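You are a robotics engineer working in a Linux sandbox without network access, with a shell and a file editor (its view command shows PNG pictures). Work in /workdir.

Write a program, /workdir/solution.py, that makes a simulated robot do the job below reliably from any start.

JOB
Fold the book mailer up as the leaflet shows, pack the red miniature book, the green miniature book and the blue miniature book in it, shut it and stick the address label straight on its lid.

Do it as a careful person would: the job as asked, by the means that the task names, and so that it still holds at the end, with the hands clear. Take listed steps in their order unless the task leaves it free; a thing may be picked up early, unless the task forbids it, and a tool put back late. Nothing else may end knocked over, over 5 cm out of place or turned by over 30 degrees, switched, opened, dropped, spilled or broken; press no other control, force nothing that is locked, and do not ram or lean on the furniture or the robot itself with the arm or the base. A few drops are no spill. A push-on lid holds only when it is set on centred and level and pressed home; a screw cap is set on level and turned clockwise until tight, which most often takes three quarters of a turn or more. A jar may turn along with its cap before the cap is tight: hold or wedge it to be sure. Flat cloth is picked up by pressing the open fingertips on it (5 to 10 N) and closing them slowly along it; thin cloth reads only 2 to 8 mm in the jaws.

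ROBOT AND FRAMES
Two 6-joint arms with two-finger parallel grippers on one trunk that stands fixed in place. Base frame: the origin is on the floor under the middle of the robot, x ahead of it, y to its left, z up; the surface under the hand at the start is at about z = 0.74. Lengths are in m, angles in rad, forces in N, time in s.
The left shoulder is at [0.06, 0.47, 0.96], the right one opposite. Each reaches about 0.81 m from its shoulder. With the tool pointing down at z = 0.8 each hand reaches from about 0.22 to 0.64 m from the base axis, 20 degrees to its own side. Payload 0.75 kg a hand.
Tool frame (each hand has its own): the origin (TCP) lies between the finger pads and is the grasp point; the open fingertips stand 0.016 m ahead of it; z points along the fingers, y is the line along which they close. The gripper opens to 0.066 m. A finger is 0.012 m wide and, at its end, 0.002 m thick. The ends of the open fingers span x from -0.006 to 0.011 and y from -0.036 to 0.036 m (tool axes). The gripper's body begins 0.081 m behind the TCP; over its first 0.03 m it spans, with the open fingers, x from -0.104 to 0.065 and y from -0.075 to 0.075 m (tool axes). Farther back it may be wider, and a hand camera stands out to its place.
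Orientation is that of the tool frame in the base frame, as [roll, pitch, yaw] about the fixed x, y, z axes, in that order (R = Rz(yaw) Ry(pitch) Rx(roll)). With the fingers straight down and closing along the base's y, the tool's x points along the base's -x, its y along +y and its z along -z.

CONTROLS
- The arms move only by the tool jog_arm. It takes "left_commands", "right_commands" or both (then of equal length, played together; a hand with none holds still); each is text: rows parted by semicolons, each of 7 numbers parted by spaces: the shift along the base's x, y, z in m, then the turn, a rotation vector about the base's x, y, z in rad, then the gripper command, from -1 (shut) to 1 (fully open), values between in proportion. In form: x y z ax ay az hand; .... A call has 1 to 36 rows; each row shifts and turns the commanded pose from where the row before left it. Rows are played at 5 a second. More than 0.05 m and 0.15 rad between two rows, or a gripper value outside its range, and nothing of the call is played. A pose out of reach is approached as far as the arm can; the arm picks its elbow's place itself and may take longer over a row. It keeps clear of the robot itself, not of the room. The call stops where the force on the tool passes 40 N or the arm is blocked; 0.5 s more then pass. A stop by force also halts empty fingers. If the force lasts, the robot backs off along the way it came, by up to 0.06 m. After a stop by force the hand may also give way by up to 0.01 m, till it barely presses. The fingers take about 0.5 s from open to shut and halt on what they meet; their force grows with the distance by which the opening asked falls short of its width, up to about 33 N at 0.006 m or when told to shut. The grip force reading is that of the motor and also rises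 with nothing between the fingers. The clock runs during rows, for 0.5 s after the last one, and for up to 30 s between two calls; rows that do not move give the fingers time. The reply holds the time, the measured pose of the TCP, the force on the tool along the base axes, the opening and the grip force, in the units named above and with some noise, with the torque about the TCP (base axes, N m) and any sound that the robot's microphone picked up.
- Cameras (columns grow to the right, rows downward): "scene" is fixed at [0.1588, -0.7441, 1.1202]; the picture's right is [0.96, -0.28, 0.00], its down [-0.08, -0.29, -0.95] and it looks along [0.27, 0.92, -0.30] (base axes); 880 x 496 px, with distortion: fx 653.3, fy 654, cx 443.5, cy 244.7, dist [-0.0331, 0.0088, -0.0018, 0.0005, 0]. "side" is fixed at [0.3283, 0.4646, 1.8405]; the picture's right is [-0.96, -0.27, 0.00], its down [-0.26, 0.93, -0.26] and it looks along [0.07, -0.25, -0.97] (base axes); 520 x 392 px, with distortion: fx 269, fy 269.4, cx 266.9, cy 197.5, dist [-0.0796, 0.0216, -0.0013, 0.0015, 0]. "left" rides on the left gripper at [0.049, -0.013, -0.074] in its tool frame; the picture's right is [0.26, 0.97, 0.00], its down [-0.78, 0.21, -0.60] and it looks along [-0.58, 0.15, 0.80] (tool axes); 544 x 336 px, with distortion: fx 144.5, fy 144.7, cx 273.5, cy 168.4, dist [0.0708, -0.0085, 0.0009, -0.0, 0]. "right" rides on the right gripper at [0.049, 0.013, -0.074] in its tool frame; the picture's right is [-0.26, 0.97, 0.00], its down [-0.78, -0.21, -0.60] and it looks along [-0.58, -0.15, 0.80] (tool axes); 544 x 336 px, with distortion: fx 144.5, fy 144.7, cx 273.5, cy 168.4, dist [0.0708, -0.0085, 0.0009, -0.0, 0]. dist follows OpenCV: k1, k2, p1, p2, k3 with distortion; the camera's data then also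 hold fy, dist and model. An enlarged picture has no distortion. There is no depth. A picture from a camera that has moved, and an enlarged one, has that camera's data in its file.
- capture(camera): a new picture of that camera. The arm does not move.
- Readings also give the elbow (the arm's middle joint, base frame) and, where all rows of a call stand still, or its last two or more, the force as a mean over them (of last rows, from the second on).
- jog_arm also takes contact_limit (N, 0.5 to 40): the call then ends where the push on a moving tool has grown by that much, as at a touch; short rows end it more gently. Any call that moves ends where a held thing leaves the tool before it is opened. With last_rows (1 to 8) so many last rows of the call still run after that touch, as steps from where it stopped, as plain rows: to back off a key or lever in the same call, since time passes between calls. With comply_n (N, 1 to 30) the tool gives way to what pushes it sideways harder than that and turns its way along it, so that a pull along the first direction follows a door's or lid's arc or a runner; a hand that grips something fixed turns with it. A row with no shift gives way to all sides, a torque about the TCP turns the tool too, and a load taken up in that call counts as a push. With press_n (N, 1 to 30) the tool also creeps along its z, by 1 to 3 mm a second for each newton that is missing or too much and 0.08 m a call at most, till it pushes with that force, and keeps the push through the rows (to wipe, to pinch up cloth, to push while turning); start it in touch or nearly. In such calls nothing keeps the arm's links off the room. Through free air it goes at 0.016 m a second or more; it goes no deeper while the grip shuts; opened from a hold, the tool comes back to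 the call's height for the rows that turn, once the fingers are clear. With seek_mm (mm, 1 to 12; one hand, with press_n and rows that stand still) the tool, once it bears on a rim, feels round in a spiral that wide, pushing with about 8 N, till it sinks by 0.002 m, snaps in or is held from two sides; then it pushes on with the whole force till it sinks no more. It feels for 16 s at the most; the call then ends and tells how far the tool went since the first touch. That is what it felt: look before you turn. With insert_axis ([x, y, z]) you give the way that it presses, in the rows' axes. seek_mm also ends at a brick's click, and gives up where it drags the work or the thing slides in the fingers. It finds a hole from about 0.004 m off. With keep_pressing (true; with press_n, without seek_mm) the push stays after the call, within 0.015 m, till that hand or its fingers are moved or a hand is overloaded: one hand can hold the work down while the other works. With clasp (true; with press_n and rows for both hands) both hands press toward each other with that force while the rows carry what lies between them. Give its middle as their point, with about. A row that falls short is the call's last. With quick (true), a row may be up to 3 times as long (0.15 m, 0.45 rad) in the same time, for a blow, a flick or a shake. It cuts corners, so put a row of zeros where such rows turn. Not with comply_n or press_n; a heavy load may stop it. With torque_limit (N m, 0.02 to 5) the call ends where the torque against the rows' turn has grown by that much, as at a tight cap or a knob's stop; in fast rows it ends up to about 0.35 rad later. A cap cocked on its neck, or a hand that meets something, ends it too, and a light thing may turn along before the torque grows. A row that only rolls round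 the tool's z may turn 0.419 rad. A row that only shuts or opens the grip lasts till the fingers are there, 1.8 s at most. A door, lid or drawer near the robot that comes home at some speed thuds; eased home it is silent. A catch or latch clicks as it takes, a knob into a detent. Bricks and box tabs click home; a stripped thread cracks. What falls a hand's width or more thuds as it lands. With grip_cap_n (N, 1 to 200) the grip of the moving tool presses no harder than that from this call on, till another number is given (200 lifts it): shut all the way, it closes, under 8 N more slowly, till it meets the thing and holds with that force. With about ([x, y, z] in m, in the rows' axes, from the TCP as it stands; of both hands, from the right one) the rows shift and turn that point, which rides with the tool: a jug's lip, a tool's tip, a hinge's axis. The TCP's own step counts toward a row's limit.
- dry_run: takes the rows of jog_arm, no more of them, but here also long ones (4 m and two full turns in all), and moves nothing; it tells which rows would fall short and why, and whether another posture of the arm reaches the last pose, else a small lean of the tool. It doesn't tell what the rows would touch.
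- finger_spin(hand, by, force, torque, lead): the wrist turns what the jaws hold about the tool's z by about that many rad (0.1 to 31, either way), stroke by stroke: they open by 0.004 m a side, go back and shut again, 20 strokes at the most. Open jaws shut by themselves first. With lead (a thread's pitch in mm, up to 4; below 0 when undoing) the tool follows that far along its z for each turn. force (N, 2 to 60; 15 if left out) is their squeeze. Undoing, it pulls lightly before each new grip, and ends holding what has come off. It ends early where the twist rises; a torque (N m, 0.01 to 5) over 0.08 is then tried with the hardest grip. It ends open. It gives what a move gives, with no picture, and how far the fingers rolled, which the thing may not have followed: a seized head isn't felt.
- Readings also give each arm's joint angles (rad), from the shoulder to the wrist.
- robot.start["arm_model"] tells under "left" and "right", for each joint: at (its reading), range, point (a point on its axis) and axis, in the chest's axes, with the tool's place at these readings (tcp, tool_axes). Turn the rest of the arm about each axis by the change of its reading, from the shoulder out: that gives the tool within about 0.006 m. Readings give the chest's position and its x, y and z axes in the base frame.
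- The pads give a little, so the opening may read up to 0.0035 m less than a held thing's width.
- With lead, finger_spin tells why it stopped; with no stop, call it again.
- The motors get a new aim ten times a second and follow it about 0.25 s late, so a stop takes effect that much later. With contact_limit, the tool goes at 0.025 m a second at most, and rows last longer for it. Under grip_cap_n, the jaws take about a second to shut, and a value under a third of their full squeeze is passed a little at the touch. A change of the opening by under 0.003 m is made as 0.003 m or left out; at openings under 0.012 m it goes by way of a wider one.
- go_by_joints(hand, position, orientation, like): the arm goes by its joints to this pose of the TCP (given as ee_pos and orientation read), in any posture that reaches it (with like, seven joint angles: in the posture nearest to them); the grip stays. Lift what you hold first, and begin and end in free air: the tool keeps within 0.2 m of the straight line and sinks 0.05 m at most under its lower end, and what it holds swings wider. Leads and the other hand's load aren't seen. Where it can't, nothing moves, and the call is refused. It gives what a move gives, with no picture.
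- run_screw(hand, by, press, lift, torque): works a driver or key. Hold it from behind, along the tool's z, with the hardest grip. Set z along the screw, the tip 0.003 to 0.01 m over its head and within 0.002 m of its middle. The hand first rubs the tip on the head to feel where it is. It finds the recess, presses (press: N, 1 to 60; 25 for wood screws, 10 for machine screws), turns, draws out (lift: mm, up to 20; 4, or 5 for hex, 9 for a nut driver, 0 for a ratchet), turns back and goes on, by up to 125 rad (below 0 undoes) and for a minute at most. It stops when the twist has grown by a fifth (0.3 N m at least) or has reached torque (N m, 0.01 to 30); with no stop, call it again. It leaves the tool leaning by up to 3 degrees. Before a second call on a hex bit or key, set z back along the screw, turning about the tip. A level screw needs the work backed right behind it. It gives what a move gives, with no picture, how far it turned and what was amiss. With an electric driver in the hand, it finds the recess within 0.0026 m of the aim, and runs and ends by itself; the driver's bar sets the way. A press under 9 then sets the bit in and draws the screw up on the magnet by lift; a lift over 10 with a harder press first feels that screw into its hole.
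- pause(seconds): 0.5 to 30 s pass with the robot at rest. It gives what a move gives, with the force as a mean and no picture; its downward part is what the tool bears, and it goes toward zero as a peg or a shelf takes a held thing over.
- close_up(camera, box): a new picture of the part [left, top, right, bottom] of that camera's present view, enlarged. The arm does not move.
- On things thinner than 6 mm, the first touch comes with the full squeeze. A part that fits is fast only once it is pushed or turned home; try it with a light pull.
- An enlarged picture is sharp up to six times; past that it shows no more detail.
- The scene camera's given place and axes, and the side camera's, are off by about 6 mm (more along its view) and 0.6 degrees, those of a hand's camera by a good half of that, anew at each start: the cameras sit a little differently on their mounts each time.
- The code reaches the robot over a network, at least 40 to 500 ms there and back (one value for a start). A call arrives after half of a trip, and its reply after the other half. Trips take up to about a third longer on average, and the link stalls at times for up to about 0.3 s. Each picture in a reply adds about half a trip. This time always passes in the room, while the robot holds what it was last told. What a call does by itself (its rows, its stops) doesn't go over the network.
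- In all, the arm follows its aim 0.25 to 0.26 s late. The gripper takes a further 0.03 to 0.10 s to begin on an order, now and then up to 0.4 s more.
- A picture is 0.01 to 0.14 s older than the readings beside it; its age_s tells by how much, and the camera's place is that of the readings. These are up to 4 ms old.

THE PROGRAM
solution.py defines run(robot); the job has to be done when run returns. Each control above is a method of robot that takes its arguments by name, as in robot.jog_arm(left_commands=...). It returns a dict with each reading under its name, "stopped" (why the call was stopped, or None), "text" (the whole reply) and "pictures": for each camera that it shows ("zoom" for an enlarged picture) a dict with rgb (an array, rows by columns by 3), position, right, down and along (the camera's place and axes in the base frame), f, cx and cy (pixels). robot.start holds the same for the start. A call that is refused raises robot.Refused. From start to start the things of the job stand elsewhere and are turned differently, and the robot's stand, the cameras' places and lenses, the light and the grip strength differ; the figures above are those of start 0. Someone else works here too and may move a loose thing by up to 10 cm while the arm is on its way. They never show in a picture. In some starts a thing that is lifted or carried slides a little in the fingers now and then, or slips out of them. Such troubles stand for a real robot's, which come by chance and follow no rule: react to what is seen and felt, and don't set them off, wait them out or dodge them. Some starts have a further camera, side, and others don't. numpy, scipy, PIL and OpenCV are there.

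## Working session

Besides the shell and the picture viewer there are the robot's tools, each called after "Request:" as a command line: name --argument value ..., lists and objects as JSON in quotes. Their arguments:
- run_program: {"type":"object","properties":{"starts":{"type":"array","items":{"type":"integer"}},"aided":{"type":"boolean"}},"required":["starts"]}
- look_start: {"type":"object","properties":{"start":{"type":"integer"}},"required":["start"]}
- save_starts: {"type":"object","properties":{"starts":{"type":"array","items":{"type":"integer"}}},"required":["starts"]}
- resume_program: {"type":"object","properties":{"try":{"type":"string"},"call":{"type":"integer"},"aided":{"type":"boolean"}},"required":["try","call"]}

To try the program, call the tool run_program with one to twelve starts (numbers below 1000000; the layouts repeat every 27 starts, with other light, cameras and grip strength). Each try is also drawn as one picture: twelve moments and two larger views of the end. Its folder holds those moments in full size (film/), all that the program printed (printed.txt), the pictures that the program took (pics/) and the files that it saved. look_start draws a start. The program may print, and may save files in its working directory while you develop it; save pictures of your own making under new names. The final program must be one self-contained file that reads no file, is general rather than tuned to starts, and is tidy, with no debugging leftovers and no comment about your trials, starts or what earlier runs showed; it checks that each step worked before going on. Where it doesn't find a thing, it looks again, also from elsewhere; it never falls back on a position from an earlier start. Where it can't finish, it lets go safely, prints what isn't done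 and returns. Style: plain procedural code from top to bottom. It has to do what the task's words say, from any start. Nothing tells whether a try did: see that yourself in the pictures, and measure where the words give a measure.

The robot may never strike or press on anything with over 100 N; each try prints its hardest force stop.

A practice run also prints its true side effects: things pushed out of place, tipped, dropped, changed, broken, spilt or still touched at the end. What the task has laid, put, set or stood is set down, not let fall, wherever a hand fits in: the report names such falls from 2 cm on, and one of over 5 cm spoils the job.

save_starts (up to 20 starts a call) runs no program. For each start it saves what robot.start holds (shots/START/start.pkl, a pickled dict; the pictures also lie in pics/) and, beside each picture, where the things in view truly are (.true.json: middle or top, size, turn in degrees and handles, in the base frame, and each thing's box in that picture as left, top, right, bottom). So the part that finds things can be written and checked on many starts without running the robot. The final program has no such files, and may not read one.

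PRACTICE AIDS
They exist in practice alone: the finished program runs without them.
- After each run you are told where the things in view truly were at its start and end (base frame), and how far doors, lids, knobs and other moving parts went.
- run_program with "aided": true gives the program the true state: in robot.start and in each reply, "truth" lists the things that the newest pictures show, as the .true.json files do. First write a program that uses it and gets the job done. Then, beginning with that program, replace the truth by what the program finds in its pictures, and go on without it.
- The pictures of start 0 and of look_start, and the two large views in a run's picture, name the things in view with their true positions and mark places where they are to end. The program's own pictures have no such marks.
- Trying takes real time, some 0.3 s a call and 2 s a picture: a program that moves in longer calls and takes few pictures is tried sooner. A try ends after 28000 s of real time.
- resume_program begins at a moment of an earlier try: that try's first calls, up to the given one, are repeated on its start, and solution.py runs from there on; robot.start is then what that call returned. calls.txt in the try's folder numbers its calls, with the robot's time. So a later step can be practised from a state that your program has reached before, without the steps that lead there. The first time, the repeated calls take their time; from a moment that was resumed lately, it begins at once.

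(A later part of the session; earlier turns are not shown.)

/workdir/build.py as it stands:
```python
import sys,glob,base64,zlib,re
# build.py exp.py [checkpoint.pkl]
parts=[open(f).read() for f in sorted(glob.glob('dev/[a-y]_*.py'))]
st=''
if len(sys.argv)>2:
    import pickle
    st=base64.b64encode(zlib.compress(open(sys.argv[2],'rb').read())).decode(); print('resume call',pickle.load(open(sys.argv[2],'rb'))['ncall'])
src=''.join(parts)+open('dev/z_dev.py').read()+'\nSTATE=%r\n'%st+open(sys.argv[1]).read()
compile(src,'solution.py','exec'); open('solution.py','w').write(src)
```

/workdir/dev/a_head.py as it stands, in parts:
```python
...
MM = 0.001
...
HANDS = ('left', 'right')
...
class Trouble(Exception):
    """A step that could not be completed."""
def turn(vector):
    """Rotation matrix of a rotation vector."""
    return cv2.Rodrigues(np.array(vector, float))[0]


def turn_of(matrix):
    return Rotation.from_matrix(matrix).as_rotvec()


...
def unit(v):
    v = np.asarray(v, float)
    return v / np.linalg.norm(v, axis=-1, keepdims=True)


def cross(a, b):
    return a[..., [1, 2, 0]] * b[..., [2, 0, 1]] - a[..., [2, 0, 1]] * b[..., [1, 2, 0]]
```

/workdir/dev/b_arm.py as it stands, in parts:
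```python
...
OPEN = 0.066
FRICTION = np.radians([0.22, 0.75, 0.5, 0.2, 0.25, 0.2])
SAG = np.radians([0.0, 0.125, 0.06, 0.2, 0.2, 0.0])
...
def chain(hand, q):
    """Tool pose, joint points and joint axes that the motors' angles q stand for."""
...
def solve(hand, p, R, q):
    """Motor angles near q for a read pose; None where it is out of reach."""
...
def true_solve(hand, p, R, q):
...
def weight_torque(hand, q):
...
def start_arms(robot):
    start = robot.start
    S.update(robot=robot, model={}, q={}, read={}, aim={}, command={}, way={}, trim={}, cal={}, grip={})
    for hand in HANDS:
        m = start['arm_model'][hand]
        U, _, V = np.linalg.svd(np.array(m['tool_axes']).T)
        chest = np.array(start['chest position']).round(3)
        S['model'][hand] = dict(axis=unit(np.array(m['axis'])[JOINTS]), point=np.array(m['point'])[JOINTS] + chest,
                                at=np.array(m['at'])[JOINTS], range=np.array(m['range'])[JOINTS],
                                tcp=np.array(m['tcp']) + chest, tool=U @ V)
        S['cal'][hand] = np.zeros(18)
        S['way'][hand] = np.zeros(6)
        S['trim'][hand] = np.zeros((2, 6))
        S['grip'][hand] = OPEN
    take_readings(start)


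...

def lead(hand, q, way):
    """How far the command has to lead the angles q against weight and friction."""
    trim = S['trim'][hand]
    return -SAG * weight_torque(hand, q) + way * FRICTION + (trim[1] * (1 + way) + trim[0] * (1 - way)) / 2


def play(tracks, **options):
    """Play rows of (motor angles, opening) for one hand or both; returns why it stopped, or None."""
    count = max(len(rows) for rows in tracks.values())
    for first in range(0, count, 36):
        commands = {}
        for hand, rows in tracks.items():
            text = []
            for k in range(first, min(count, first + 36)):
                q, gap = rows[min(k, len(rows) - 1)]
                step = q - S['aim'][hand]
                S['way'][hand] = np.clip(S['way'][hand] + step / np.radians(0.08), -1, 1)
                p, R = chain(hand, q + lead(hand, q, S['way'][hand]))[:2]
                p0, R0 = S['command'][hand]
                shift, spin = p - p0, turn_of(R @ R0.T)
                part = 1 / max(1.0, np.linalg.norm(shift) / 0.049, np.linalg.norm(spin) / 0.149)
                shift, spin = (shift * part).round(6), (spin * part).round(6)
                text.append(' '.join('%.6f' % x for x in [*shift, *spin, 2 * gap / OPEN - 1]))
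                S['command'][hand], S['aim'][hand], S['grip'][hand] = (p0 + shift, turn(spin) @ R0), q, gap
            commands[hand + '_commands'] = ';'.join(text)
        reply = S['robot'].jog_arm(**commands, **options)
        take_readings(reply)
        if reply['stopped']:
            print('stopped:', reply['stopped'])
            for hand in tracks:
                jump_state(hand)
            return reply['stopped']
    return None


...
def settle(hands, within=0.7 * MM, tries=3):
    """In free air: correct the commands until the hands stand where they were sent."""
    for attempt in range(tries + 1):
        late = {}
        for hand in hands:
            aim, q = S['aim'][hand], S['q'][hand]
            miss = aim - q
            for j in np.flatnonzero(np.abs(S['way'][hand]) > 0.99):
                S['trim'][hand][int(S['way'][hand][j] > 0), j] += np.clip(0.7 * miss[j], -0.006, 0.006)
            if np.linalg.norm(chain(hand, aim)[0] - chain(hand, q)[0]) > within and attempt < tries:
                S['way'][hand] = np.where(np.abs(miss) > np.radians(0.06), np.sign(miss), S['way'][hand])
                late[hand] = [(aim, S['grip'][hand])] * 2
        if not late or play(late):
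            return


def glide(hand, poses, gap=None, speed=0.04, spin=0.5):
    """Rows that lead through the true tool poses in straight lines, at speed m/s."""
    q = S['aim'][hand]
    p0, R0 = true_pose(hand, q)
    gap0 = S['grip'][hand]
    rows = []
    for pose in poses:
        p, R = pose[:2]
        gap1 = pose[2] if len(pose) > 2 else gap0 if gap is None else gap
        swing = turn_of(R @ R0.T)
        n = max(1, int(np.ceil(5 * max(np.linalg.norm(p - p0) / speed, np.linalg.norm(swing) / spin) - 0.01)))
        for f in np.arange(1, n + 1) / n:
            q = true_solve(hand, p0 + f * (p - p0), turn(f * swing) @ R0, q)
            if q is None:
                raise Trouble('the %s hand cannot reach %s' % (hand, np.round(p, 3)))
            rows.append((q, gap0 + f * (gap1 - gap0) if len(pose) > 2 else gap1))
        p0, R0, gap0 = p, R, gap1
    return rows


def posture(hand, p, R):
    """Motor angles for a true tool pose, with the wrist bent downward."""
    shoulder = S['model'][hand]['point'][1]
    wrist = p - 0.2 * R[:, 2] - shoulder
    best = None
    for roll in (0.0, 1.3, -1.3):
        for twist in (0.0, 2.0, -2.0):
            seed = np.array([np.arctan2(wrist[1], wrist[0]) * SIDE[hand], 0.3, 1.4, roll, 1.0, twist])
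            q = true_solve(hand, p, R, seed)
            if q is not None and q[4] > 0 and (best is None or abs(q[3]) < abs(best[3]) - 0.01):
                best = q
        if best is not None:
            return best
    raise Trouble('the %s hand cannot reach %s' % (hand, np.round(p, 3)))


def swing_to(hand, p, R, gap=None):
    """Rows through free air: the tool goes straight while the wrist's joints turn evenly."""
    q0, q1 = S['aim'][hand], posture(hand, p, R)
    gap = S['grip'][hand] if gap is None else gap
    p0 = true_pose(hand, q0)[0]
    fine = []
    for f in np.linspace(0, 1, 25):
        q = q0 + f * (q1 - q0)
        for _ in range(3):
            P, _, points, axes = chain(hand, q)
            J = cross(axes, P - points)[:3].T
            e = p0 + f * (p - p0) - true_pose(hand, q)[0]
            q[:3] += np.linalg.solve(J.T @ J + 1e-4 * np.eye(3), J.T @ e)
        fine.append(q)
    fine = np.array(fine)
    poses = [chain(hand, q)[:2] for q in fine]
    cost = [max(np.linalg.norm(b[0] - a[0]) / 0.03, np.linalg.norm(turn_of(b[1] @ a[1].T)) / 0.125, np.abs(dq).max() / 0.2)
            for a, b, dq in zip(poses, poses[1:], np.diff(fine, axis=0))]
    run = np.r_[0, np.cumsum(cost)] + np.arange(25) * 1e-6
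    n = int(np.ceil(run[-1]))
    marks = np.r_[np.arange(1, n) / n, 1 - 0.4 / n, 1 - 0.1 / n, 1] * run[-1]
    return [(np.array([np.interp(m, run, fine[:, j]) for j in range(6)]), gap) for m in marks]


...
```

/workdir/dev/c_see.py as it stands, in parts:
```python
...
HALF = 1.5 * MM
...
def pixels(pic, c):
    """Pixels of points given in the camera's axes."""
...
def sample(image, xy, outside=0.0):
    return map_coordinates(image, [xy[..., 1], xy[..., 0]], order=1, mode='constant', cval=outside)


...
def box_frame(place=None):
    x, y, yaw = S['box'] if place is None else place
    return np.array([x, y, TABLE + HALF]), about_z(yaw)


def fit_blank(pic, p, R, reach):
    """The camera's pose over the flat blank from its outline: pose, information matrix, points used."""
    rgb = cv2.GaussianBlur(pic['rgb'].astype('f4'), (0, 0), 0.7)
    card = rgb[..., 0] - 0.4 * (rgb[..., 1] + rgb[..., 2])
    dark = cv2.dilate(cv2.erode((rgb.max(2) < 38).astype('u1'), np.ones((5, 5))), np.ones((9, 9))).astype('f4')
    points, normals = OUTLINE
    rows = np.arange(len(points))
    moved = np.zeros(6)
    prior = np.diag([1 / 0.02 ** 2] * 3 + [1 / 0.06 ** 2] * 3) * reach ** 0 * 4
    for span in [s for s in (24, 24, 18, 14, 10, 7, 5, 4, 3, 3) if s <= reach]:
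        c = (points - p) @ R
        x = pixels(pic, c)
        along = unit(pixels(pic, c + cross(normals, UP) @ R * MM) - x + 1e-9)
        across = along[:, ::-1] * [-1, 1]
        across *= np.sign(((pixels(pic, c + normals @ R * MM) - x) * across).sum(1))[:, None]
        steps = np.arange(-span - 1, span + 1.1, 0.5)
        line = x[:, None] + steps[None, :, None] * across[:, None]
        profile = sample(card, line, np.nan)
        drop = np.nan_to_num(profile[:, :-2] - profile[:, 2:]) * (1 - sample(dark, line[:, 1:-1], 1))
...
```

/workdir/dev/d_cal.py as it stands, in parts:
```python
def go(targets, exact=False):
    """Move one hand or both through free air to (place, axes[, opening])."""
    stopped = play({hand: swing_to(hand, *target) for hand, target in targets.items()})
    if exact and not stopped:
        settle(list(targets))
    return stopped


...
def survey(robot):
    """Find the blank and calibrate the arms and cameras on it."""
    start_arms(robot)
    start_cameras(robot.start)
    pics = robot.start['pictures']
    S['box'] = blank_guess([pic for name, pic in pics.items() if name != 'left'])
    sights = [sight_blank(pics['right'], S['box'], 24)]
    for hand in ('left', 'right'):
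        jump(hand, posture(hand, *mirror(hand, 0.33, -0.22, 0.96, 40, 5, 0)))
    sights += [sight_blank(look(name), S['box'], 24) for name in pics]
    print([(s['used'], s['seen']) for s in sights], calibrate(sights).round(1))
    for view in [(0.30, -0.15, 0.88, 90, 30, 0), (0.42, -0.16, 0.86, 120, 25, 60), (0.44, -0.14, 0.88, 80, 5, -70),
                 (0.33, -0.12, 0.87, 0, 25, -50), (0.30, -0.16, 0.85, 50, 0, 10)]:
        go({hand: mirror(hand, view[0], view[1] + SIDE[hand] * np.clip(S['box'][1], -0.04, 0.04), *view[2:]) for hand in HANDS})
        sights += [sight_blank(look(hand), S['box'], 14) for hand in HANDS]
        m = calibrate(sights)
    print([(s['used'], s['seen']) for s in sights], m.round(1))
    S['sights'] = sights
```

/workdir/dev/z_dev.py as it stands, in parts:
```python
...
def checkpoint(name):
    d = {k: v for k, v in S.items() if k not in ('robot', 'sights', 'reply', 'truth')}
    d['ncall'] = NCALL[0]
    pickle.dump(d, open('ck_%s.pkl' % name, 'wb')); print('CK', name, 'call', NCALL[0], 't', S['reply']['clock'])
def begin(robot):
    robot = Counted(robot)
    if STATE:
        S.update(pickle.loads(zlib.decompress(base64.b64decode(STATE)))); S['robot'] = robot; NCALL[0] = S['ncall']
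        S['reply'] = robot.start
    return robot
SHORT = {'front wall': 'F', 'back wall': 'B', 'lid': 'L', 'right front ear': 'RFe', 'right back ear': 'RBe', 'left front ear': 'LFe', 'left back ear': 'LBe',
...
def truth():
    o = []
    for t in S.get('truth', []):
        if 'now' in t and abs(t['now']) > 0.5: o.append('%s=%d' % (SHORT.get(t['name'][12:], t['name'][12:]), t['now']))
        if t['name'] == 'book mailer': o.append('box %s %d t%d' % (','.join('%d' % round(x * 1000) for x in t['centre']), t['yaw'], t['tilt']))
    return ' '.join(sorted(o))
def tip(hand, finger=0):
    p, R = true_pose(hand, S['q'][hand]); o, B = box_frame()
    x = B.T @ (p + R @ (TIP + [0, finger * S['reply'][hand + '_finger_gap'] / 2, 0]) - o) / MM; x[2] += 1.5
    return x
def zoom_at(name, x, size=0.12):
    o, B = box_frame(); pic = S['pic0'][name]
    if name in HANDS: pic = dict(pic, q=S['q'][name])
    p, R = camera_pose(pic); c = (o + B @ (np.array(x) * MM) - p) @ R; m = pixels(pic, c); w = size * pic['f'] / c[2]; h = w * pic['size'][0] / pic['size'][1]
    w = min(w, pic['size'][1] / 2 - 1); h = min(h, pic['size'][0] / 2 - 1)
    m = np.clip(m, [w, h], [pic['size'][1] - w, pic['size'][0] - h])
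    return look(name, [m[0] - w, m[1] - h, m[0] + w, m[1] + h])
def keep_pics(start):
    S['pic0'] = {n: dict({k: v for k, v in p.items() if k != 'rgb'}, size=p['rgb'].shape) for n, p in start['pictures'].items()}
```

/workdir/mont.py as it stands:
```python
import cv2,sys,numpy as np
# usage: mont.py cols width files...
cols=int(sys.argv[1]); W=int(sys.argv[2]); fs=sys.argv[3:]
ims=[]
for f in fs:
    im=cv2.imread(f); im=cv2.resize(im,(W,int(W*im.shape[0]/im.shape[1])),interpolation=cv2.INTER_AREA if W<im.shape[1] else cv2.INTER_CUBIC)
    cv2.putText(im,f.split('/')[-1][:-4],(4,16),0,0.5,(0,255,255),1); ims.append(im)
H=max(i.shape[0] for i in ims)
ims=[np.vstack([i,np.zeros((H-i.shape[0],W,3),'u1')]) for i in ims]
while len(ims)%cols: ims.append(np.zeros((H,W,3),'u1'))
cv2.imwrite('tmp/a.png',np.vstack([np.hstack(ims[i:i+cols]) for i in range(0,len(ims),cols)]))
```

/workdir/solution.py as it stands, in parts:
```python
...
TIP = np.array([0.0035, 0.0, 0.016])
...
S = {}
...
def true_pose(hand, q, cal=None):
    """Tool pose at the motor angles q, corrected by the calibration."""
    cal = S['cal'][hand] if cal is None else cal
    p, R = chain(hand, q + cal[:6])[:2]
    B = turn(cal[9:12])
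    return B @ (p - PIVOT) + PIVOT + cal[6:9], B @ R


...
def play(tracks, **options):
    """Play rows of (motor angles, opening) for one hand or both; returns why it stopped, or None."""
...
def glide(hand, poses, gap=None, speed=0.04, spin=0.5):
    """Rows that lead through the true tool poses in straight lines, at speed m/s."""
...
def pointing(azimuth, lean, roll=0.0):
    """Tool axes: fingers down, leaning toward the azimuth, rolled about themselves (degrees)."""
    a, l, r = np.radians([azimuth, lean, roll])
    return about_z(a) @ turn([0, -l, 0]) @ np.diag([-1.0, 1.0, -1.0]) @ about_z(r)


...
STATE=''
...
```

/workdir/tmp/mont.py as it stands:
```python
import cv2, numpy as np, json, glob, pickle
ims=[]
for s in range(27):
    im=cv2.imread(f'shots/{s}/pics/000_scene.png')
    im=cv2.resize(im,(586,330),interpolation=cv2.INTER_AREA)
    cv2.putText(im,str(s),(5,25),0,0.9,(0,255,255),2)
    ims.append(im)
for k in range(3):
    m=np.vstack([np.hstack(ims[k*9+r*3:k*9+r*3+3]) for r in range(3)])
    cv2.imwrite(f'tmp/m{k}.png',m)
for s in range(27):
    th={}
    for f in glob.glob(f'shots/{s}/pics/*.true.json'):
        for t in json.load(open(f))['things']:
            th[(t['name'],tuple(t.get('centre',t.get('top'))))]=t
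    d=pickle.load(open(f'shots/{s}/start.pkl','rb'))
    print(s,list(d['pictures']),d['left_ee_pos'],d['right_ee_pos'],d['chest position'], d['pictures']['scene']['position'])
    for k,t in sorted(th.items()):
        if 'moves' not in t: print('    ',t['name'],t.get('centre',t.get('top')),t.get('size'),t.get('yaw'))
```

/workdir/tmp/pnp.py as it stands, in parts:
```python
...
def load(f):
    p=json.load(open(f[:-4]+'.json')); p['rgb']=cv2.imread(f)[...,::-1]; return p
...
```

Request:
run_program --starts '[15]' --aided true

```text
start 15: the program ran to its end; ended at 63 s after 40 calls; force stops 0; side effects: none; picture: runs/007_start15/film.png
truly, at the start (base frame, m): book mailer middle [0.338, 0.037, 0.741], turned -91.0 degrees; miniature book middle [0.586, 0.341, 0.76], turned 4.0 degrees; book mailer inside top [0.342, 0.036, 0.743], turned -91.0 degrees; miniature book middle [0.572, 0.448, 0.76], turned 7.0 degrees; miniature book middle [0.559, 0.555, 0.76], turned 10.0 degrees; address label middle [0.358, -0.263, 0.815], turned -94.0 degrees; book mailer back wall middle [0.422, 0.036, 0.741], turned to -0.0 degrees (shut 90.0, open 0.0); book mailer right outer wall middle [0.337, -0.098, 0.741], turned to -0.0 degrees (shut 90.0, open 0.0); book mailer front wall middle [0.256, 0.037, 0.741], turned to 0.0 degrees (shut 90.0, open 0.0); book mailer right back ear middle [0.419, -0.087, 0.741], turned to 0.0 degrees (shut 90.0, open 0.0); book mailer right front ear middle [0.256, -0.085, 0.741], turned to -0.0 degrees (shut 90.0, open 0.0); book mailer right wall top middle [0.337, -0.133, 0.741], turned to -0.0 degrees (shut 90.0, open 0.0); book mailer lid middle [0.503, 0.035, 0.741], turned to -0.0 degrees (shut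 90.0, open 0.0); book mailer right inner wall middle [0.336, -0.167, 0.741], turned to -0.0 degrees (shut 90.0, open 0.0); book mailer right lid wing middle [0.502, -0.08, 0.741], turned to 0.0 degrees (shut 90.0, open 0.0); book mailer left outer wall middle [0.34, 0.172, 0.741], turned to -0.0 degrees (shut 90.0, open 0.0)
truly, at the end (base frame, m): book mailer middle [0.338, 0.037, 0.741], turned -91.0 degrees; miniature book middle [0.586, 0.341, 0.76], turned 4.0 degrees; book mailer inside top [0.342, 0.036, 0.743], turned -91.0 degrees; miniature book middle [0.572, 0.448, 0.76], turned 7.0 degrees; miniature book middle [0.559, 0.555, 0.76], turned 10.0 degrees; address label middle [0.358, -0.263, 0.815], turned -94.0 degrees; book mailer right back ear middle [0.419, -0.087, 0.741], turned to 0.0 degrees (shut 90.0, open 0.0); book mailer right outer wall middle [0.337, -0.098, 0.741], turned to -0.0 degrees (shut 90.0, open 0.0); book mailer right wall top middle [0.337, -0.133, 0.741], turned to -0.0 degrees (shut 90.0, open 0.0); book mailer right inner wall middle [0.336, -0.167, 0.741], turned to -0.0 degrees (shut 90.0, open 0.0); book mailer right lid wing middle [0.502, -0.08, 0.741], turned to 0.0 degrees (shut 90.0, open 0.0); book mailer back wall middle [0.422, 0.036, 0.741], turned to -0.0 degrees (shut 90.0, open 0.0); label feeder middle [0.401, -0.266, 0.777], turned -94.0 degrees; book mailer right front ear middle [0.256, -0.085, 0.741], turned to -0.0 degrees (shut 90.0, open 0.0); book mailer lid middle [0.503, 0.035, 0.741], turned to -0.0 degrees (shut 90.0, open 0.0); book mailer left inner wall middle [0.34, 0.24, 0.741], turned to -0.0 degrees (shut 90.0, open 0.0)
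truly, parts that move: book mailer back wall turns from 90 (shut) to 0 (open) degrees: -0 at the start, -0 to -0 on the way, -0 at the end; book mailer right outer wall turns from 90 (shut) to 0 (open) degrees: -0 at the start, -0 to -0 on the way, -0 at the end; book mailer front wall turns from 90 (shut) to 0 (open) degrees: 0 at the start, 0 to 0 on the way, 0 at the end; book mailer right back ear turns from 90 (shut) to 0 (open) degrees: 0 at the start, 0 to 0 on the way, 0 at the end; book mailer right front ear turns from 90 (shut) to 0 (open) degrees: -0 at the start, -0 to -0 on the way, -0 at the end; book mailer right wall top turns from 90 (shut) to 0 (open) degrees: -0 at the start, -0 to -0 on the way, -0 at the end; book mailer lid turns from 90 (shut) to 0 (open) degrees: -0 at the start, -0 to -0 on the way, -0 at the end; book mailer right inner wall turns from 90 (shut) to 0 (open) degrees: -0 at the start, -0 to -0 on the way, -0 at the end
[(321, 354), (409, 428), (297, 333), (167, 316), (371, 410)] [0.5 0.1 0.4 1.2 0.2]
[(321, 354), (409, 428), (297, 333), (167, 316), (371, 410), (143, 348), (328, 353), (158, 275), (156, 281), (309, 339), (171, 348), (268, 292), (270, 288), (335, 354), (347, 383)] [ 0.5  0.1  0.7 50.3  0.2 50.7  1.6 35.3 34.6  1.3 21.6  1.2  0.8  1.2  1.1]
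cpu 8.439540796 [337.3  37.7] -90.41704531926837
[ 0.3  0.1 -0.2 -2.   2.3 -3.9] [ 2.2 -2.8 -1.1] [ 1.3 -4.6 -6. ]
[ 0.3 -0.1 -0.   0.1 -0.9  1.9] [-2.7  0.9 -0.8] [-3.1 -2.   1.2]
CK cal call 21 t 32.9
miss [0.5 0.4 0.9] [ 0.2 -0.3 -0.3]
miss [ 0.9 -2.  -0.1] [-1.5 -0.5 -1.6]
miss [-0.6  1.1 -2.3] [ 0.8 -0.1 -0.7]
```

```bash
cd /workdir; cat > lib.py <<'E'
import glob
for _f in sorted(glob.glob('/workdir/dev/[a-y]_*.py')): exec(compile(open(_f).read(),_f,'exec'))
import pickle
np.set_printoptions(precision=1,suppress=True,linewidth=200)
E
python3 - <<'E'
exec(open('lib.py').read())
out=pickle.load(open('runs/007_start15/fing.pkl','rb'))
ims=[]
for k,(pic,(pc,Rc),(p,R),gap) in enumerate(out):
    ax=1 if k//2!=1 else 0
    sc=6 if k%2==0 else 2.4
    a,z=np.meshgrid((np.arange(560)-280)/sc,(np.arange(640)-640)/sc+22)
    off=np.array([3.5,0,0]) if ax==1 else np.array([0,-15.,0])*np.sign(R[:,1]@(p-pc))
    P=np.zeros(a.shape+(3,))+off; P[...,ax]=a; P[...,2]=z
    W=p+P@R.T*MM; x=pixels(pic,(W-pc)@Rc).astype('f4')
    im=cv2.remap(pic['rgb'][...,::-1],x[...,0],x[...,1],cv2.INTER_LINEAR); im=(255*(im/255)**0.5).astype('u1')
    st=10 if k%2==0 else 20
    for g in range(-240,121,st):
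        y=int((g-22)*sc+640); cv2.line(im,(0,y),(560,y),(255,200,0),1) if g%(2*st)==0 else None; cv2.putText(im,str(g),(0,y),0,.4,(0,0,255))
        xx=int(g*sc+280); cv2.line(im,(xx,0),(xx,640),(255,200,0),1) if g%(2*st)==0 else None; cv2.putText(im,str(g),(xx,12),0,.4,(0,0,255))
    ims.append(im); print(R.T@unit(p-pc))
cv2.imwrite('tmp/a.png',np.vstack([np.hstack(ims[0::2]),np.hstack(ims[1::2])]))
E
```

```text
[-1.  -0.   0.2]
[-1.  -0.   0.2]
[-0.  -1.   0.2]
[-0.  -1.   0.2]
[-1.  -0.   0.2]
[-1.  -0.   0.2]
```

View /workdir/tmp/a.png

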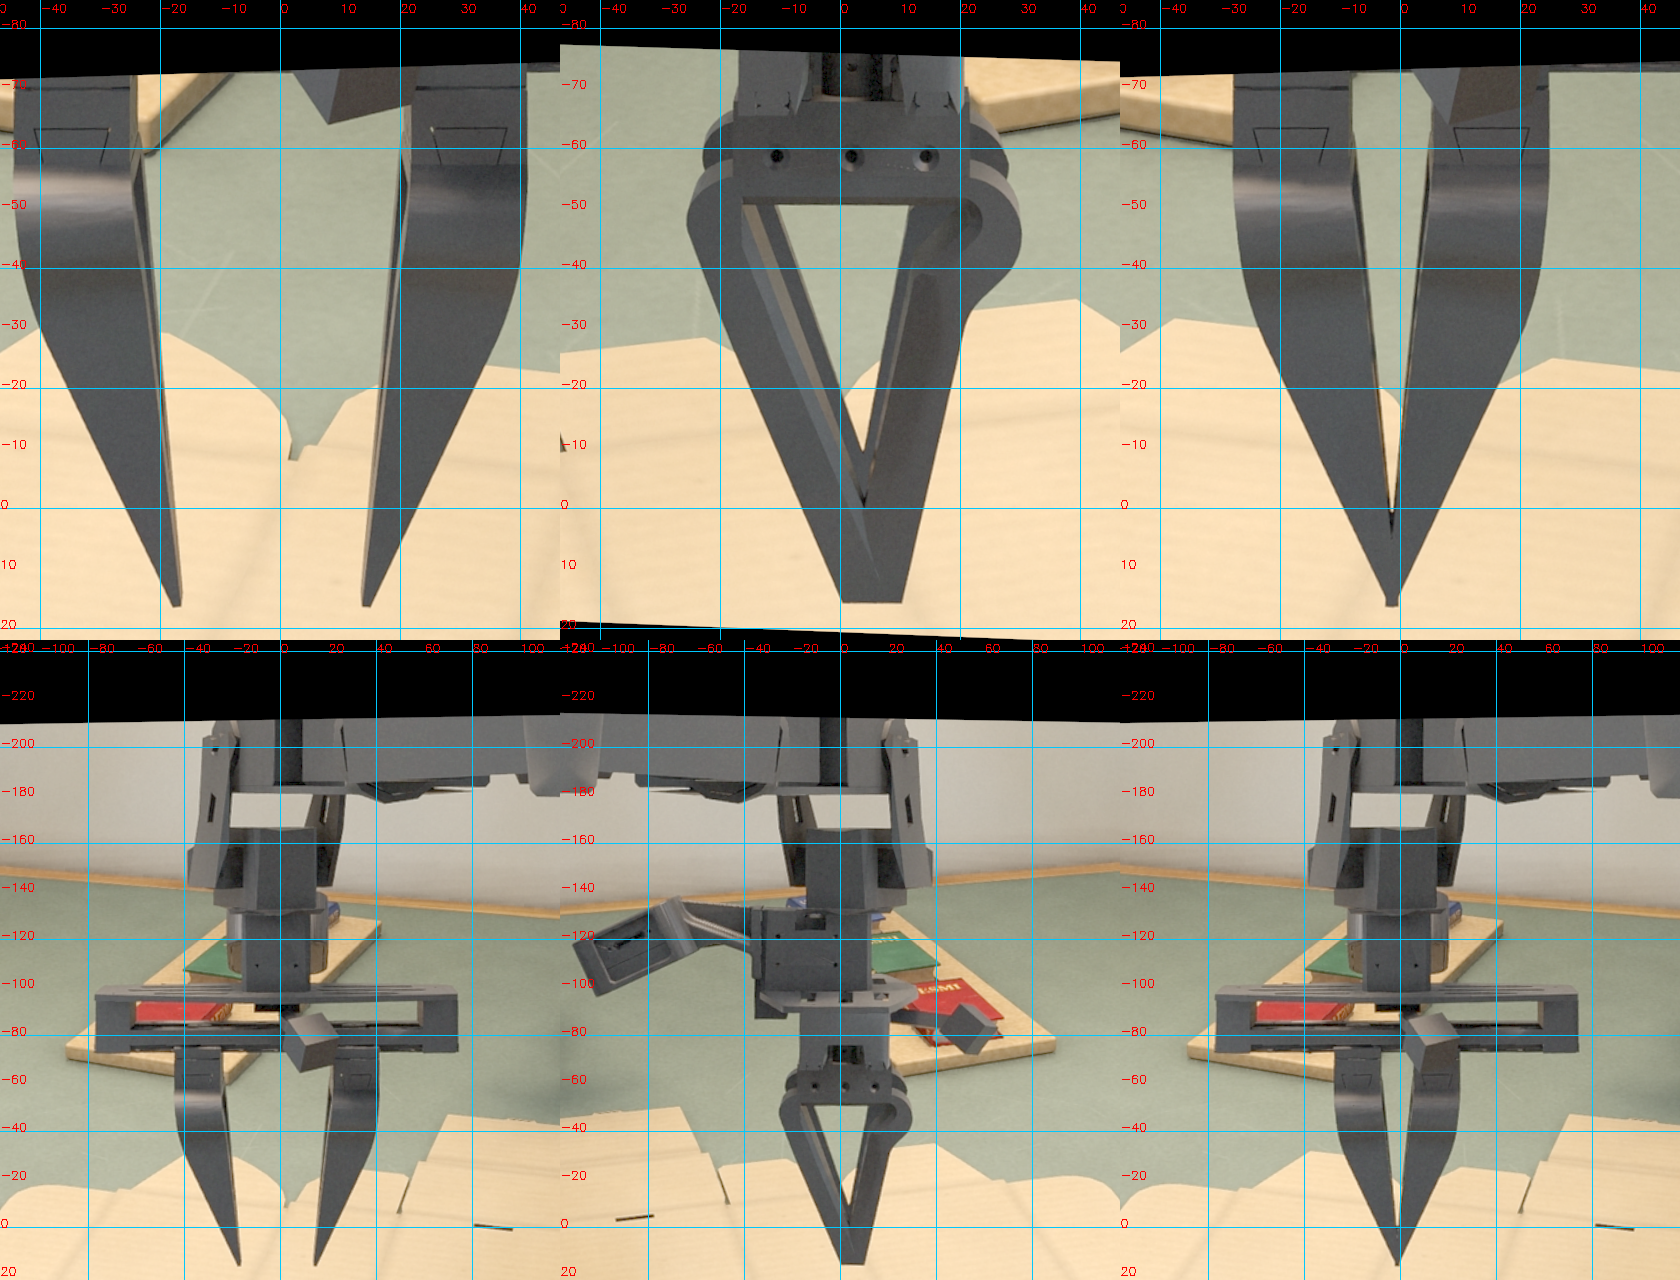

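```bash
cd /workdir
python3 - <<'E'
s=open('dev/c_see.py').read()
s=s.replace('''    moved = np.zeros(6)
    prior = np.diag([1 / 0.02 ** 2] * 3 + [1 / 0.06 ** 2] * 3) * reach ** 0 * 4
    for span in [s for s in (24, 24, 18, 14, 10, 7, 5, 4, 3, 3) if s <= reach]:
''','''    if reach > 0:
        warm = np.clip((rgb[..., 0] - rgb[..., 1]) / (rgb[..., 0] + rgb[..., 1] + 20) / 0.04 - 0.9, -1, 1) * (1 - dark)
        warm = cv2.GaussianBlur(warm, (0, 0), pic['f'] / 100)
        pairs = np.stack([points - 8 * MM * normals, points + 8 * MM * normals])[:, ::3] - p
        grid = np.radians(np.arange(-reach, reach + 0.1, 1.5))
        swings = Rotation.from_rotvec(np.stack(np.meshgrid(grid, grid, grid), -1).reshape(-1, 3)).as_matrix()
        c = pairs[:, None] @ (swings @ R)
        values = sample(warm, pixels(pic, c)) * (c[..., 2] > 0.02)
        R = swings[(values[0] - values[1]).sum(1).argmax()] @ R
    moved = np.zeros(6)
    prior = np.diag([1 / 0.01 ** 2] * 3 + [1 / 0.03 ** 2] * 3)
    for span in (12, 10, 8, 7, 5, 4, 3, 3):
''')
open('dev/c_see.py','w').write(s)
s=open('dev/d_cal.py').read()
s=s.replace("S['box'], 24)","S['box'], 7.5)").replace("S['box'], 14)","S['box'], 3)")
s+='''

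def at(u, v, height, azimuth, lean, roll=0.0, gap=0.0, low=False):
    """Tool pose with the fingertips (or the lower fingertip) at a place on the mailer's axes, in mm and degrees."""
    o, B = box_frame()
    R = B @ pointing(azimuth, lean, roll)
    point = TIP + [0, -np.sign(R[2, 1]) * gap * MM / 2 if low else 0, 0]
    return o + B @ np.array([u * MM, v * MM, height * MM - HALF]) - R @ point, R, gap * MM

'''
open('dev/d_cal.py','w').write(s)
E
cat > exp/e2.py <<'E'
def rep(tag,h,f,pic=None):
    if pic: zoom_at(*pic)
    print(tag,tip(h,f),S['reply'][h+'_wrist_force'],truth() if pic else '')
def run(robot):
    robot=begin(robot)
    if not STATE:
        survey(robot); keep_pics(robot.start); checkpoint('cal')
    go({'right':at(30,0,30,160,25),'left':at(-245,-25,30,0,40,90,25,True)},True)
    play({'right':glide('right',[at(30,0,-5,160,25)])}); rep('hold','right',0)
    f=-np.sign(true_pose('left',S['q']['left'])[1][2,1])
    L=lambda u,w: at(u,-25,w,0,40,90,25,True)
    play({'left':glide('left',[L(-242,-3)])}); rep('down','left',f,('scene',[-235,-25,10],0.09))
    for u,w in ((-236,-3),(-231,-3),(-226,-3),(-226,2),(-226,8),(-224,16),(-218,30),(-205,45),(-190,55)):
        play({'left':glide('left',[L(u,w)])}); rep((u,w),'left',f,('scene',[-215,-25,20],0.09))
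    play({'left':glide('left',[L(-250,70)])}); rep('off','left',f,('scene',[-215,-25,20],0.09))
E
python3 build.py exp/e2.py
```

```text
(no output)
```

Request:
run_program --starts '[15]' --aided true

```text
start 15: the program ran to its end; ended at 68 s after 48 calls; force stops 1, the hardest at 45 N; side effects: parcel is still touched; picture: runs/008_start15/film.png
truly, at the start (base frame, m): book mailer middle [0.338, 0.037, 0.741], turned -91.0 degrees; miniature book middle [0.586, 0.341, 0.76], turned 4.0 degrees; book mailer inside top [0.342, 0.036, 0.743], turned -91.0 degrees; miniature book middle [0.572, 0.448, 0.76], turned 7.0 degrees; miniature book middle [0.559, 0.555, 0.76], turned 10.0 degrees; address label middle [0.358, -0.263, 0.815], turned -94.0 degrees; book mailer back wall middle [0.422, 0.036, 0.741], turned to -0.0 degrees (shut 90.0, open 0.0); book mailer right outer wall middle [0.337, -0.098, 0.741], turned to -0.0 degrees (shut 90.0, open 0.0); book mailer front wall middle [0.256, 0.037, 0.741], turned to 0.0 degrees (shut 90.0, open 0.0); book mailer right back ear middle [0.419, -0.087, 0.741], turned to 0.0 degrees (shut 90.0, open 0.0); book mailer right front ear middle [0.256, -0.085, 0.741], turned to -0.0 degrees (shut 90.0, open 0.0); book mailer right wall top middle [0.337, -0.133, 0.741], turned to -0.0 degrees (shut 90.0, open 0.0); book mailer lid middle [0.503, 0.035, 0.741], turned to -0.0 degrees (shut 90.0, open 0.0); book mailer right inner wall middle [0.336, -0.167, 0.741], turned to -0.0 degrees (shut 90.0, open 0.0); book mailer right lid wing middle [0.502, -0.08, 0.741], turned to 0.0 degrees (shut 90.0, open 0.0); book mailer left outer wall middle [0.34, 0.172, 0.741], turned to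 -0.0 degrees (shut 90.0, open 0.0)
truly, at the end (base frame, m): book mailer middle [0.342, 0.031, 0.742], turned -90.0 degrees; miniature book middle [0.586, 0.341, 0.76], turned 4.0 degrees; book mailer inside top [0.346, 0.031, 0.743], turned -90.0 degrees; miniature book middle [0.572, 0.448, 0.76], turned 7.0 degrees; miniature book middle [0.559, 0.555, 0.76], turned 10.0 degrees; address label middle [0.358, -0.263, 0.815], turned -94.0 degrees; book mailer front wall middle [0.259, 0.031, 0.742], turned to 0.0 degrees (shut 90.0, open 0.0); book mailer back wall middle [0.425, 0.032, 0.741], turned to -0.0 degrees (shut 90.0, open 0.0); book mailer left inner wall middle [0.34, 0.235, 0.742], turned to -0.0 degrees (shut 90.0, open 0.0); book mailer right outer wall middle [0.343, -0.104, 0.742], turned to 0.0 degrees (shut 90.0, open 0.0); book mailer left wall top middle [0.341, 0.201, 0.742], turned to -0.0 degrees (shut 90.0, open 0.0); book mailer right front ear middle [0.262, -0.092, 0.742], turned to 0.0 degrees (shut 90.0, open 0.0); book mailer right back ear middle [0.425, -0.091, 0.742], turned to 0.0 degrees (shut 90.0, open 0.0); book mailer right wall top middle [0.344, -0.139, 0.742], turned to -0.0 degrees (shut 90.0, open 0.0); book mailer left outer wall middle [0.341, 0.166, 0.742], turned to 0.1 degrees (shut 90.0, open 0.0); book mailer lid middle [0.507, 0.033, 0.741], turned to 0.0 degrees (shut 90.0, open 0.0)
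truly, parts that move: book mailer back wall turns from 90 (shut) to 0 (open) degrees: -0 at the start, -0 to -0 on the way, -0 at the end; book mailer right outer wall turns from 90 (shut) to 0 (open) degrees: -0 at the start, -0 to -0 on the way, 0 at the end; book mailer front wall turns from 90 (shut) to 0 (open) degrees: 0 at the start, 0 to 0 on the way, 0 at the end; book mailer right back ear turns from 90 (shut) to 0 (open) degrees: 0 at the start, 0 to 0 on the way, 0 at the end; book mailer right front ear turns from 90 (shut) to 0 (open) degrees: -0 at the start, -0 to -0 on the way, 0 at the end; book mailer right wall top turns from 90 (shut) to 0 (open) degrees: -0 at the start, -0 to -0 on the way, -0 at the end; book mailer lid turns from 90 (shut) to 0 (open) degrees: -0 at the start, -0 to -0 on the way, 0 at the end; book mailer right inner wall turns from 90 (shut) to 0 (open) degrees: -0 at the start, -0 to -0 on the way, -0 at the end
[(321, 354), (409, 429), (301, 331), (331, 368), (371, 406)] [0.6 0.1 0.6 0.3 0.2]
[(321, 354), (409, 429), (301, 331), (331, 368), (371, 406), (345, 393), (330, 368), (167, 272), (227, 249), (303, 330), (166, 353), (275, 296), (273, 289), (346, 362), (344, 395)] [ 0.4  0.1  1.3  0.9  0.2  0.8  1.4 36.   1.   1.4 22.4  0.8  0.6  1.2  1. ]
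CK cal call 21 t 30.4
hold [26.2  3.4  4.3] [-7.8, -10.4, 13.5] 
down [-241.3  -21.8    1.9] [-11.0, 10.6, 26.3] box 342,42,741 -91 t0
(-236, -3) [-241.1  -21.6    1.9] [-13.8, 18.7, 30.0] box 342,42,741 -91 t0
stopped: stopped in row 1 (left hand): the force on the tool passed its limit at 45 N (the readings are from after the stop); the commanded pose is now the measured one
(-231, -3) [-241.1  -22.1    1.9] [-2.6, 0.8, 4.7] box 342,43,742 -91 t0
(-226, -3) [-231.6  -14.6    2. ] [-9.9, 13.2, 17.5] box 344,35,742 -90 t0
(-226, 2) [-227.9  -20.4    2.4] [5.9, 1.6, -8.5] box 342,31,742 -90 t0
(-226, 8) [-225.5  -22.4    8.8] [6.2, -2.1, -8.8] box 342,31,742 -90 t0
(-224, 16) [-224.2  -22.7   16.4] [4.7, -1.6, -8.5] box 342,31,742 -90 t0
(-218, 30) [-217.3  -21.6   30.4] [-2.2, 1.5, -7.6] box 342,31,742 -90 t0
(-205, 45) [-203.3  -19.2   47.8] [-0.6, 1.4, -7.3] box 342,31,742 -90 t0
(-190, 55) [-188.   -20.6   56.5] [0.5, 1.0, -7.1] box 342,31,742 -90 t0
off [-249.1  -23.7   71.3] [7.7, -2.7, -7.3] box 342,31,742 -90 t0
```

```bash
cd /workdir; cat > last.sh <<'E'
#!/bin/bash
# last.sh cols width [glob] : montage of the newest run's pictures
d=$(ls -dt runs/*/|head -1); python3 mont.py $1 $2 $(ls $d/pics/*${3:-zoom}.png | tail -${4:-99}); echo $d
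E
chmod +x last.sh; ./last.sh 4 440
```

```text
runs/008_start15/
```

View /workdir/tmp/a.png

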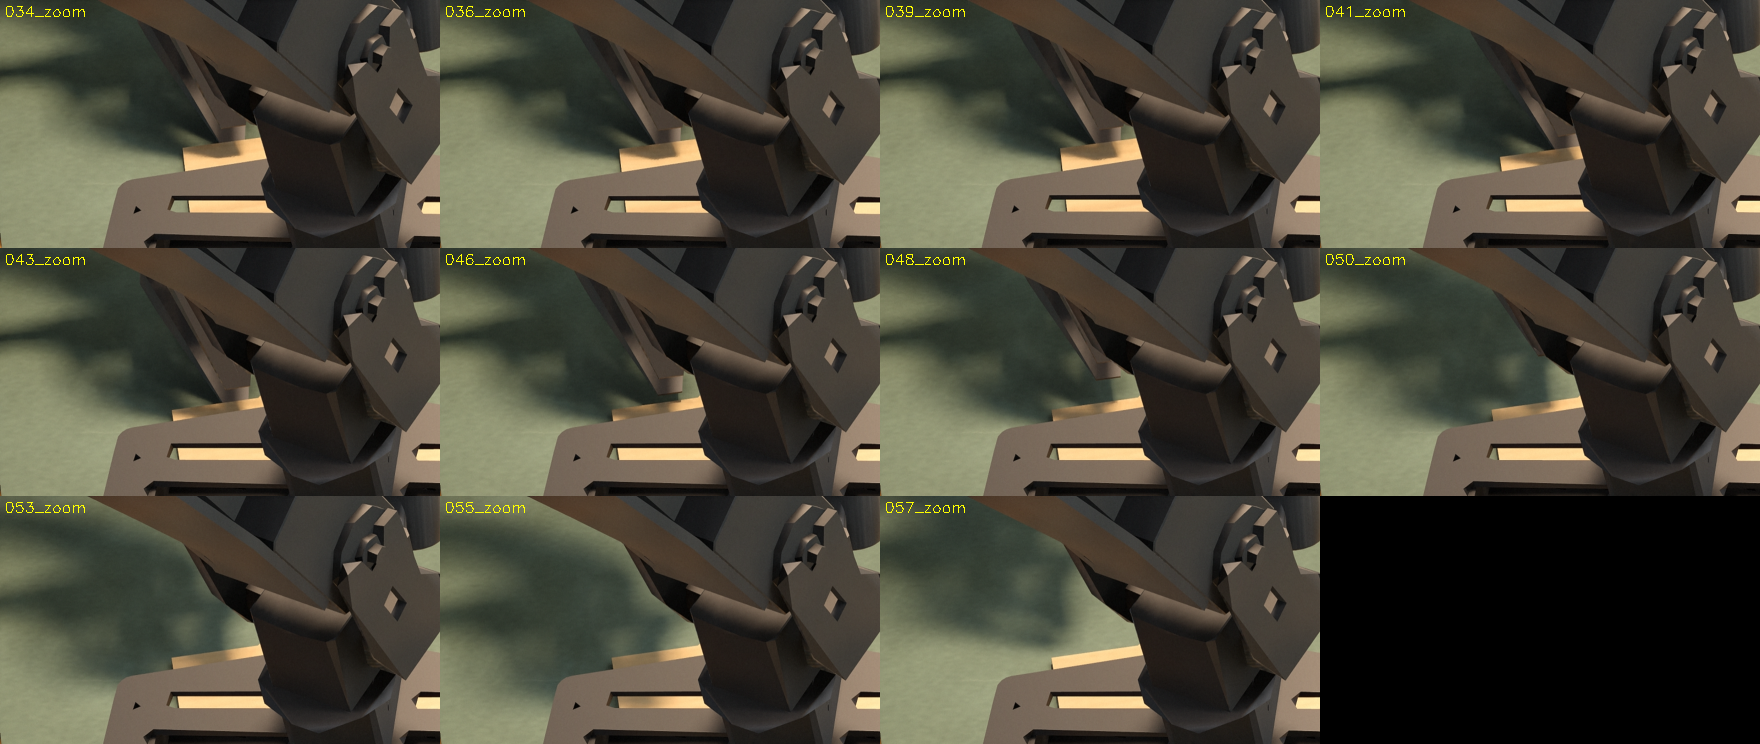

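```bash
cd /workdir; python3 - <<'E'
s=open('dev/b_arm.py').read()
s=s.replace("PIVOT =","STIFFNESS = np.array([43.0, 240.0, 210.0, 10.4, 37.0, 10.4])\nPIVOT =")
s=s.replace('''def lead(hand, q, way):
    """How far the command has to lead the angles q against weight and friction."""
    trim = S['trim'][hand]
    return -SAG * weight_torque(hand, q) + way * FRICTION + (trim[1] * (1 + way) + trim[0] * (1 - way)) / 2
''','''def levers(hand, q):
    """Joint torques for each newton that the fingertips push with, along the base's axes."""
    p, R, points, axes = chain(hand, q)
    return cross(axes, p + R @ TIP - points)


def lead(hand, q, way, push):
    """How far the command has to lead the angles q against weight and friction, and to push."""
    trim = S['trim'][hand]
    return (-SAG * weight_torque(hand, q) + way * FRICTION + (trim[1] * (1 + way) + trim[0] * (1 - way)) / 2
            + levers(hand, q) @ push / STIFFNESS)


def felt(hand):
    """The push of the fingertips, reckoned from how far the joints lag behind their command."""
    q = S['q'][hand]
    command = solve(hand, *S['command'][hand], q)
    torque = (command - q - lead(hand, q, S['way'][hand], np.zeros(3))) * STIFFNESS
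    noise = STIFFNESS * FRICTION
    return np.linalg.lstsq(levers(hand, q) / noise[:, None], torque / noise, rcond=None)[0]
''')
s=s.replace("q, gap = rows[min","q, gap, push = rows[min").replace("lead(hand, q, S['way'][hand]))[:2]","lead(hand, q, S['way'][hand], push))[:2]")
s=s.replace("(p0 + shift, turn(spin) @ R0), q, gap\n","(p0 + shift, turn(spin) @ R0), q, gap\n                S['push'][hand] = push\n")
s=s.replace("grip={})","grip={}, push={})").replace("        S['grip'][hand] = OPEN\n","        S['grip'][hand] = OPEN\n        S['push'][hand] = FREE\n").replace("S = {}","FREE = np.zeros(3)\nS = {}")
s=s.replace("[(aim, S['grip'][hand])] * 2","[(aim, S['grip'][hand], FREE)] * 2").replace("for j in range(6)]), gap) for m","for j in range(6)]), gap, FREE) for m")
s=s.replace("    S['way'][hand] = np.zeros(6)\n\n\ndef settle","    S['way'][hand], S['push'][hand] = np.zeros(6), FREE\n\n\ndef settle")
a=s.index("def glide"); b=s.index("def posture")
s=s[:a]+'''def glide(hand, poses, speed=0.04, spin=0.5):
    """Rows that lead in straight lines through true tool poses (place, axes, opening, push), at speed m/s."""
    q = S['aim'][hand]
    p0, R0 = true_pose(hand, q)
    gap0, push0 = S['grip'][hand], S['push'][hand]
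    rows = []
    for p, R, gap, push in poses:
        swing = turn_of(R @ R0.T)
        n = max(1, int(np.ceil(5 * max(np.linalg.norm(p - p0) / speed, np.linalg.norm(swing) / spin,
                                       np.linalg.norm(push - push0) / 30) - 0.01)))
        for f in np.arange(1, n + 1) / n:
            q = true_solve(hand, p0 + f * (p - p0), turn(f * swing) @ R0, q)
            if q is None:
                raise Trouble('the %s hand cannot reach %s' % (hand, np.round(p, 3)))
            rows.append((q, gap0 + f * (gap - gap0), push0 + f * (push - push0)))
        p0, R0, gap0, push0 = p, R, gap, push
    return rows


'''+s[b:]
s=s.replace("def swing_to(hand, p, R, gap=None):","def swing_to(hand, p, R, gap=None, push=None):")
open('dev/b_arm.py','w').write(s)
s=open('dev/d_cal.py').read()
a=s.index("def at(")
s=s[:a]+'''def at(u, v, height, azimuth, lean, roll=0.0, gap=0.0, low=False, push=(0, 0, 0)):
    """Tool pose with the fingertips (or the lower fingertip) at a place on the mailer's axes, in mm and degrees."""
    o, B = box_frame()
    R = B @ pointing(azimuth, lean, roll)
    point = TIP + [0, -np.sign(R[2, 1]) * gap * MM / 2 if low else 0, 0]
    return o + B @ np.array([u * MM, v * MM, height * MM - HALF]) - R @ point, R, gap * MM, B @ np.array(push, float)

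'''
open('dev/d_cal.py','w').write(s)
s=open('dev/z_dev.py').read()
s=s.replace("S['reply'] = robot.start\n","S['reply'] = robot.start; S.setdefault('push', {h: FREE for h in HANDS})\n")
s+='''def rep(tag, h, f=0, pic=None):
    if pic: zoom_at(*pic)
    B = box_frame()[1]
    print(tag, tip(h, f), 'F', -B.T @ S['reply'][h + '_wrist_force'], 'felt', B.T @ felt(h), truth() if pic else '')
def mv(h, *poses, **kw): return play({h: glide(h, poses, **kw)})
'''
open('dev/z_dev.py','w').write(s)
E
cat > exp/e2.py <<'E'
def run(robot):
    robot=begin(robot)
    if not STATE:
        survey(robot); keep_pics(robot.start); checkpoint('cal')
    go({'right':at(60,0,30,160,25),'left':at(-245,-25,30,0,40,90,25,True)},True)
    mv('right',at(60,0,5,160,25),at(60,0,4.5,160,25,push=(0,0,-18))); rep('hold','right',0)
    f=-np.sign(true_pose('left',S['q']['left'])[1][2,1])
    L=lambda u,w,*F: at(u,-25,w,0,40,90,25,True,F)
    mv('left',L(-242,3,0,0,0),L(-242,1.5,0,0,-3)); rep('down','left',f,('left',[-235,-25,10],0.05))
    for a in ((-234,1.5,1,0,-3),(-234,1.5,4,0,-3),(-234,1.5,7,0,-2),(-234,2,5,0,0),(-234,5,4,0,1),(-234,10,4,0,1),(-231,20,3,0,1),(-224,35,3,0,1),(-210,50,2,0,1),(-190,60,1,0,1)):
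        mv('left',L(*a)); rep(a,'left',f,('left',[a[0],-25,a[1]+5],0.05))
    mv('left',L(-250,70,0,0,0)); rep('off','left',f,('side',[-215,-25,20],0.12))
E
python3 build.py exp/e2.py runs/008_start15/ck_cal.pkl
```

```text
resume call 21
```

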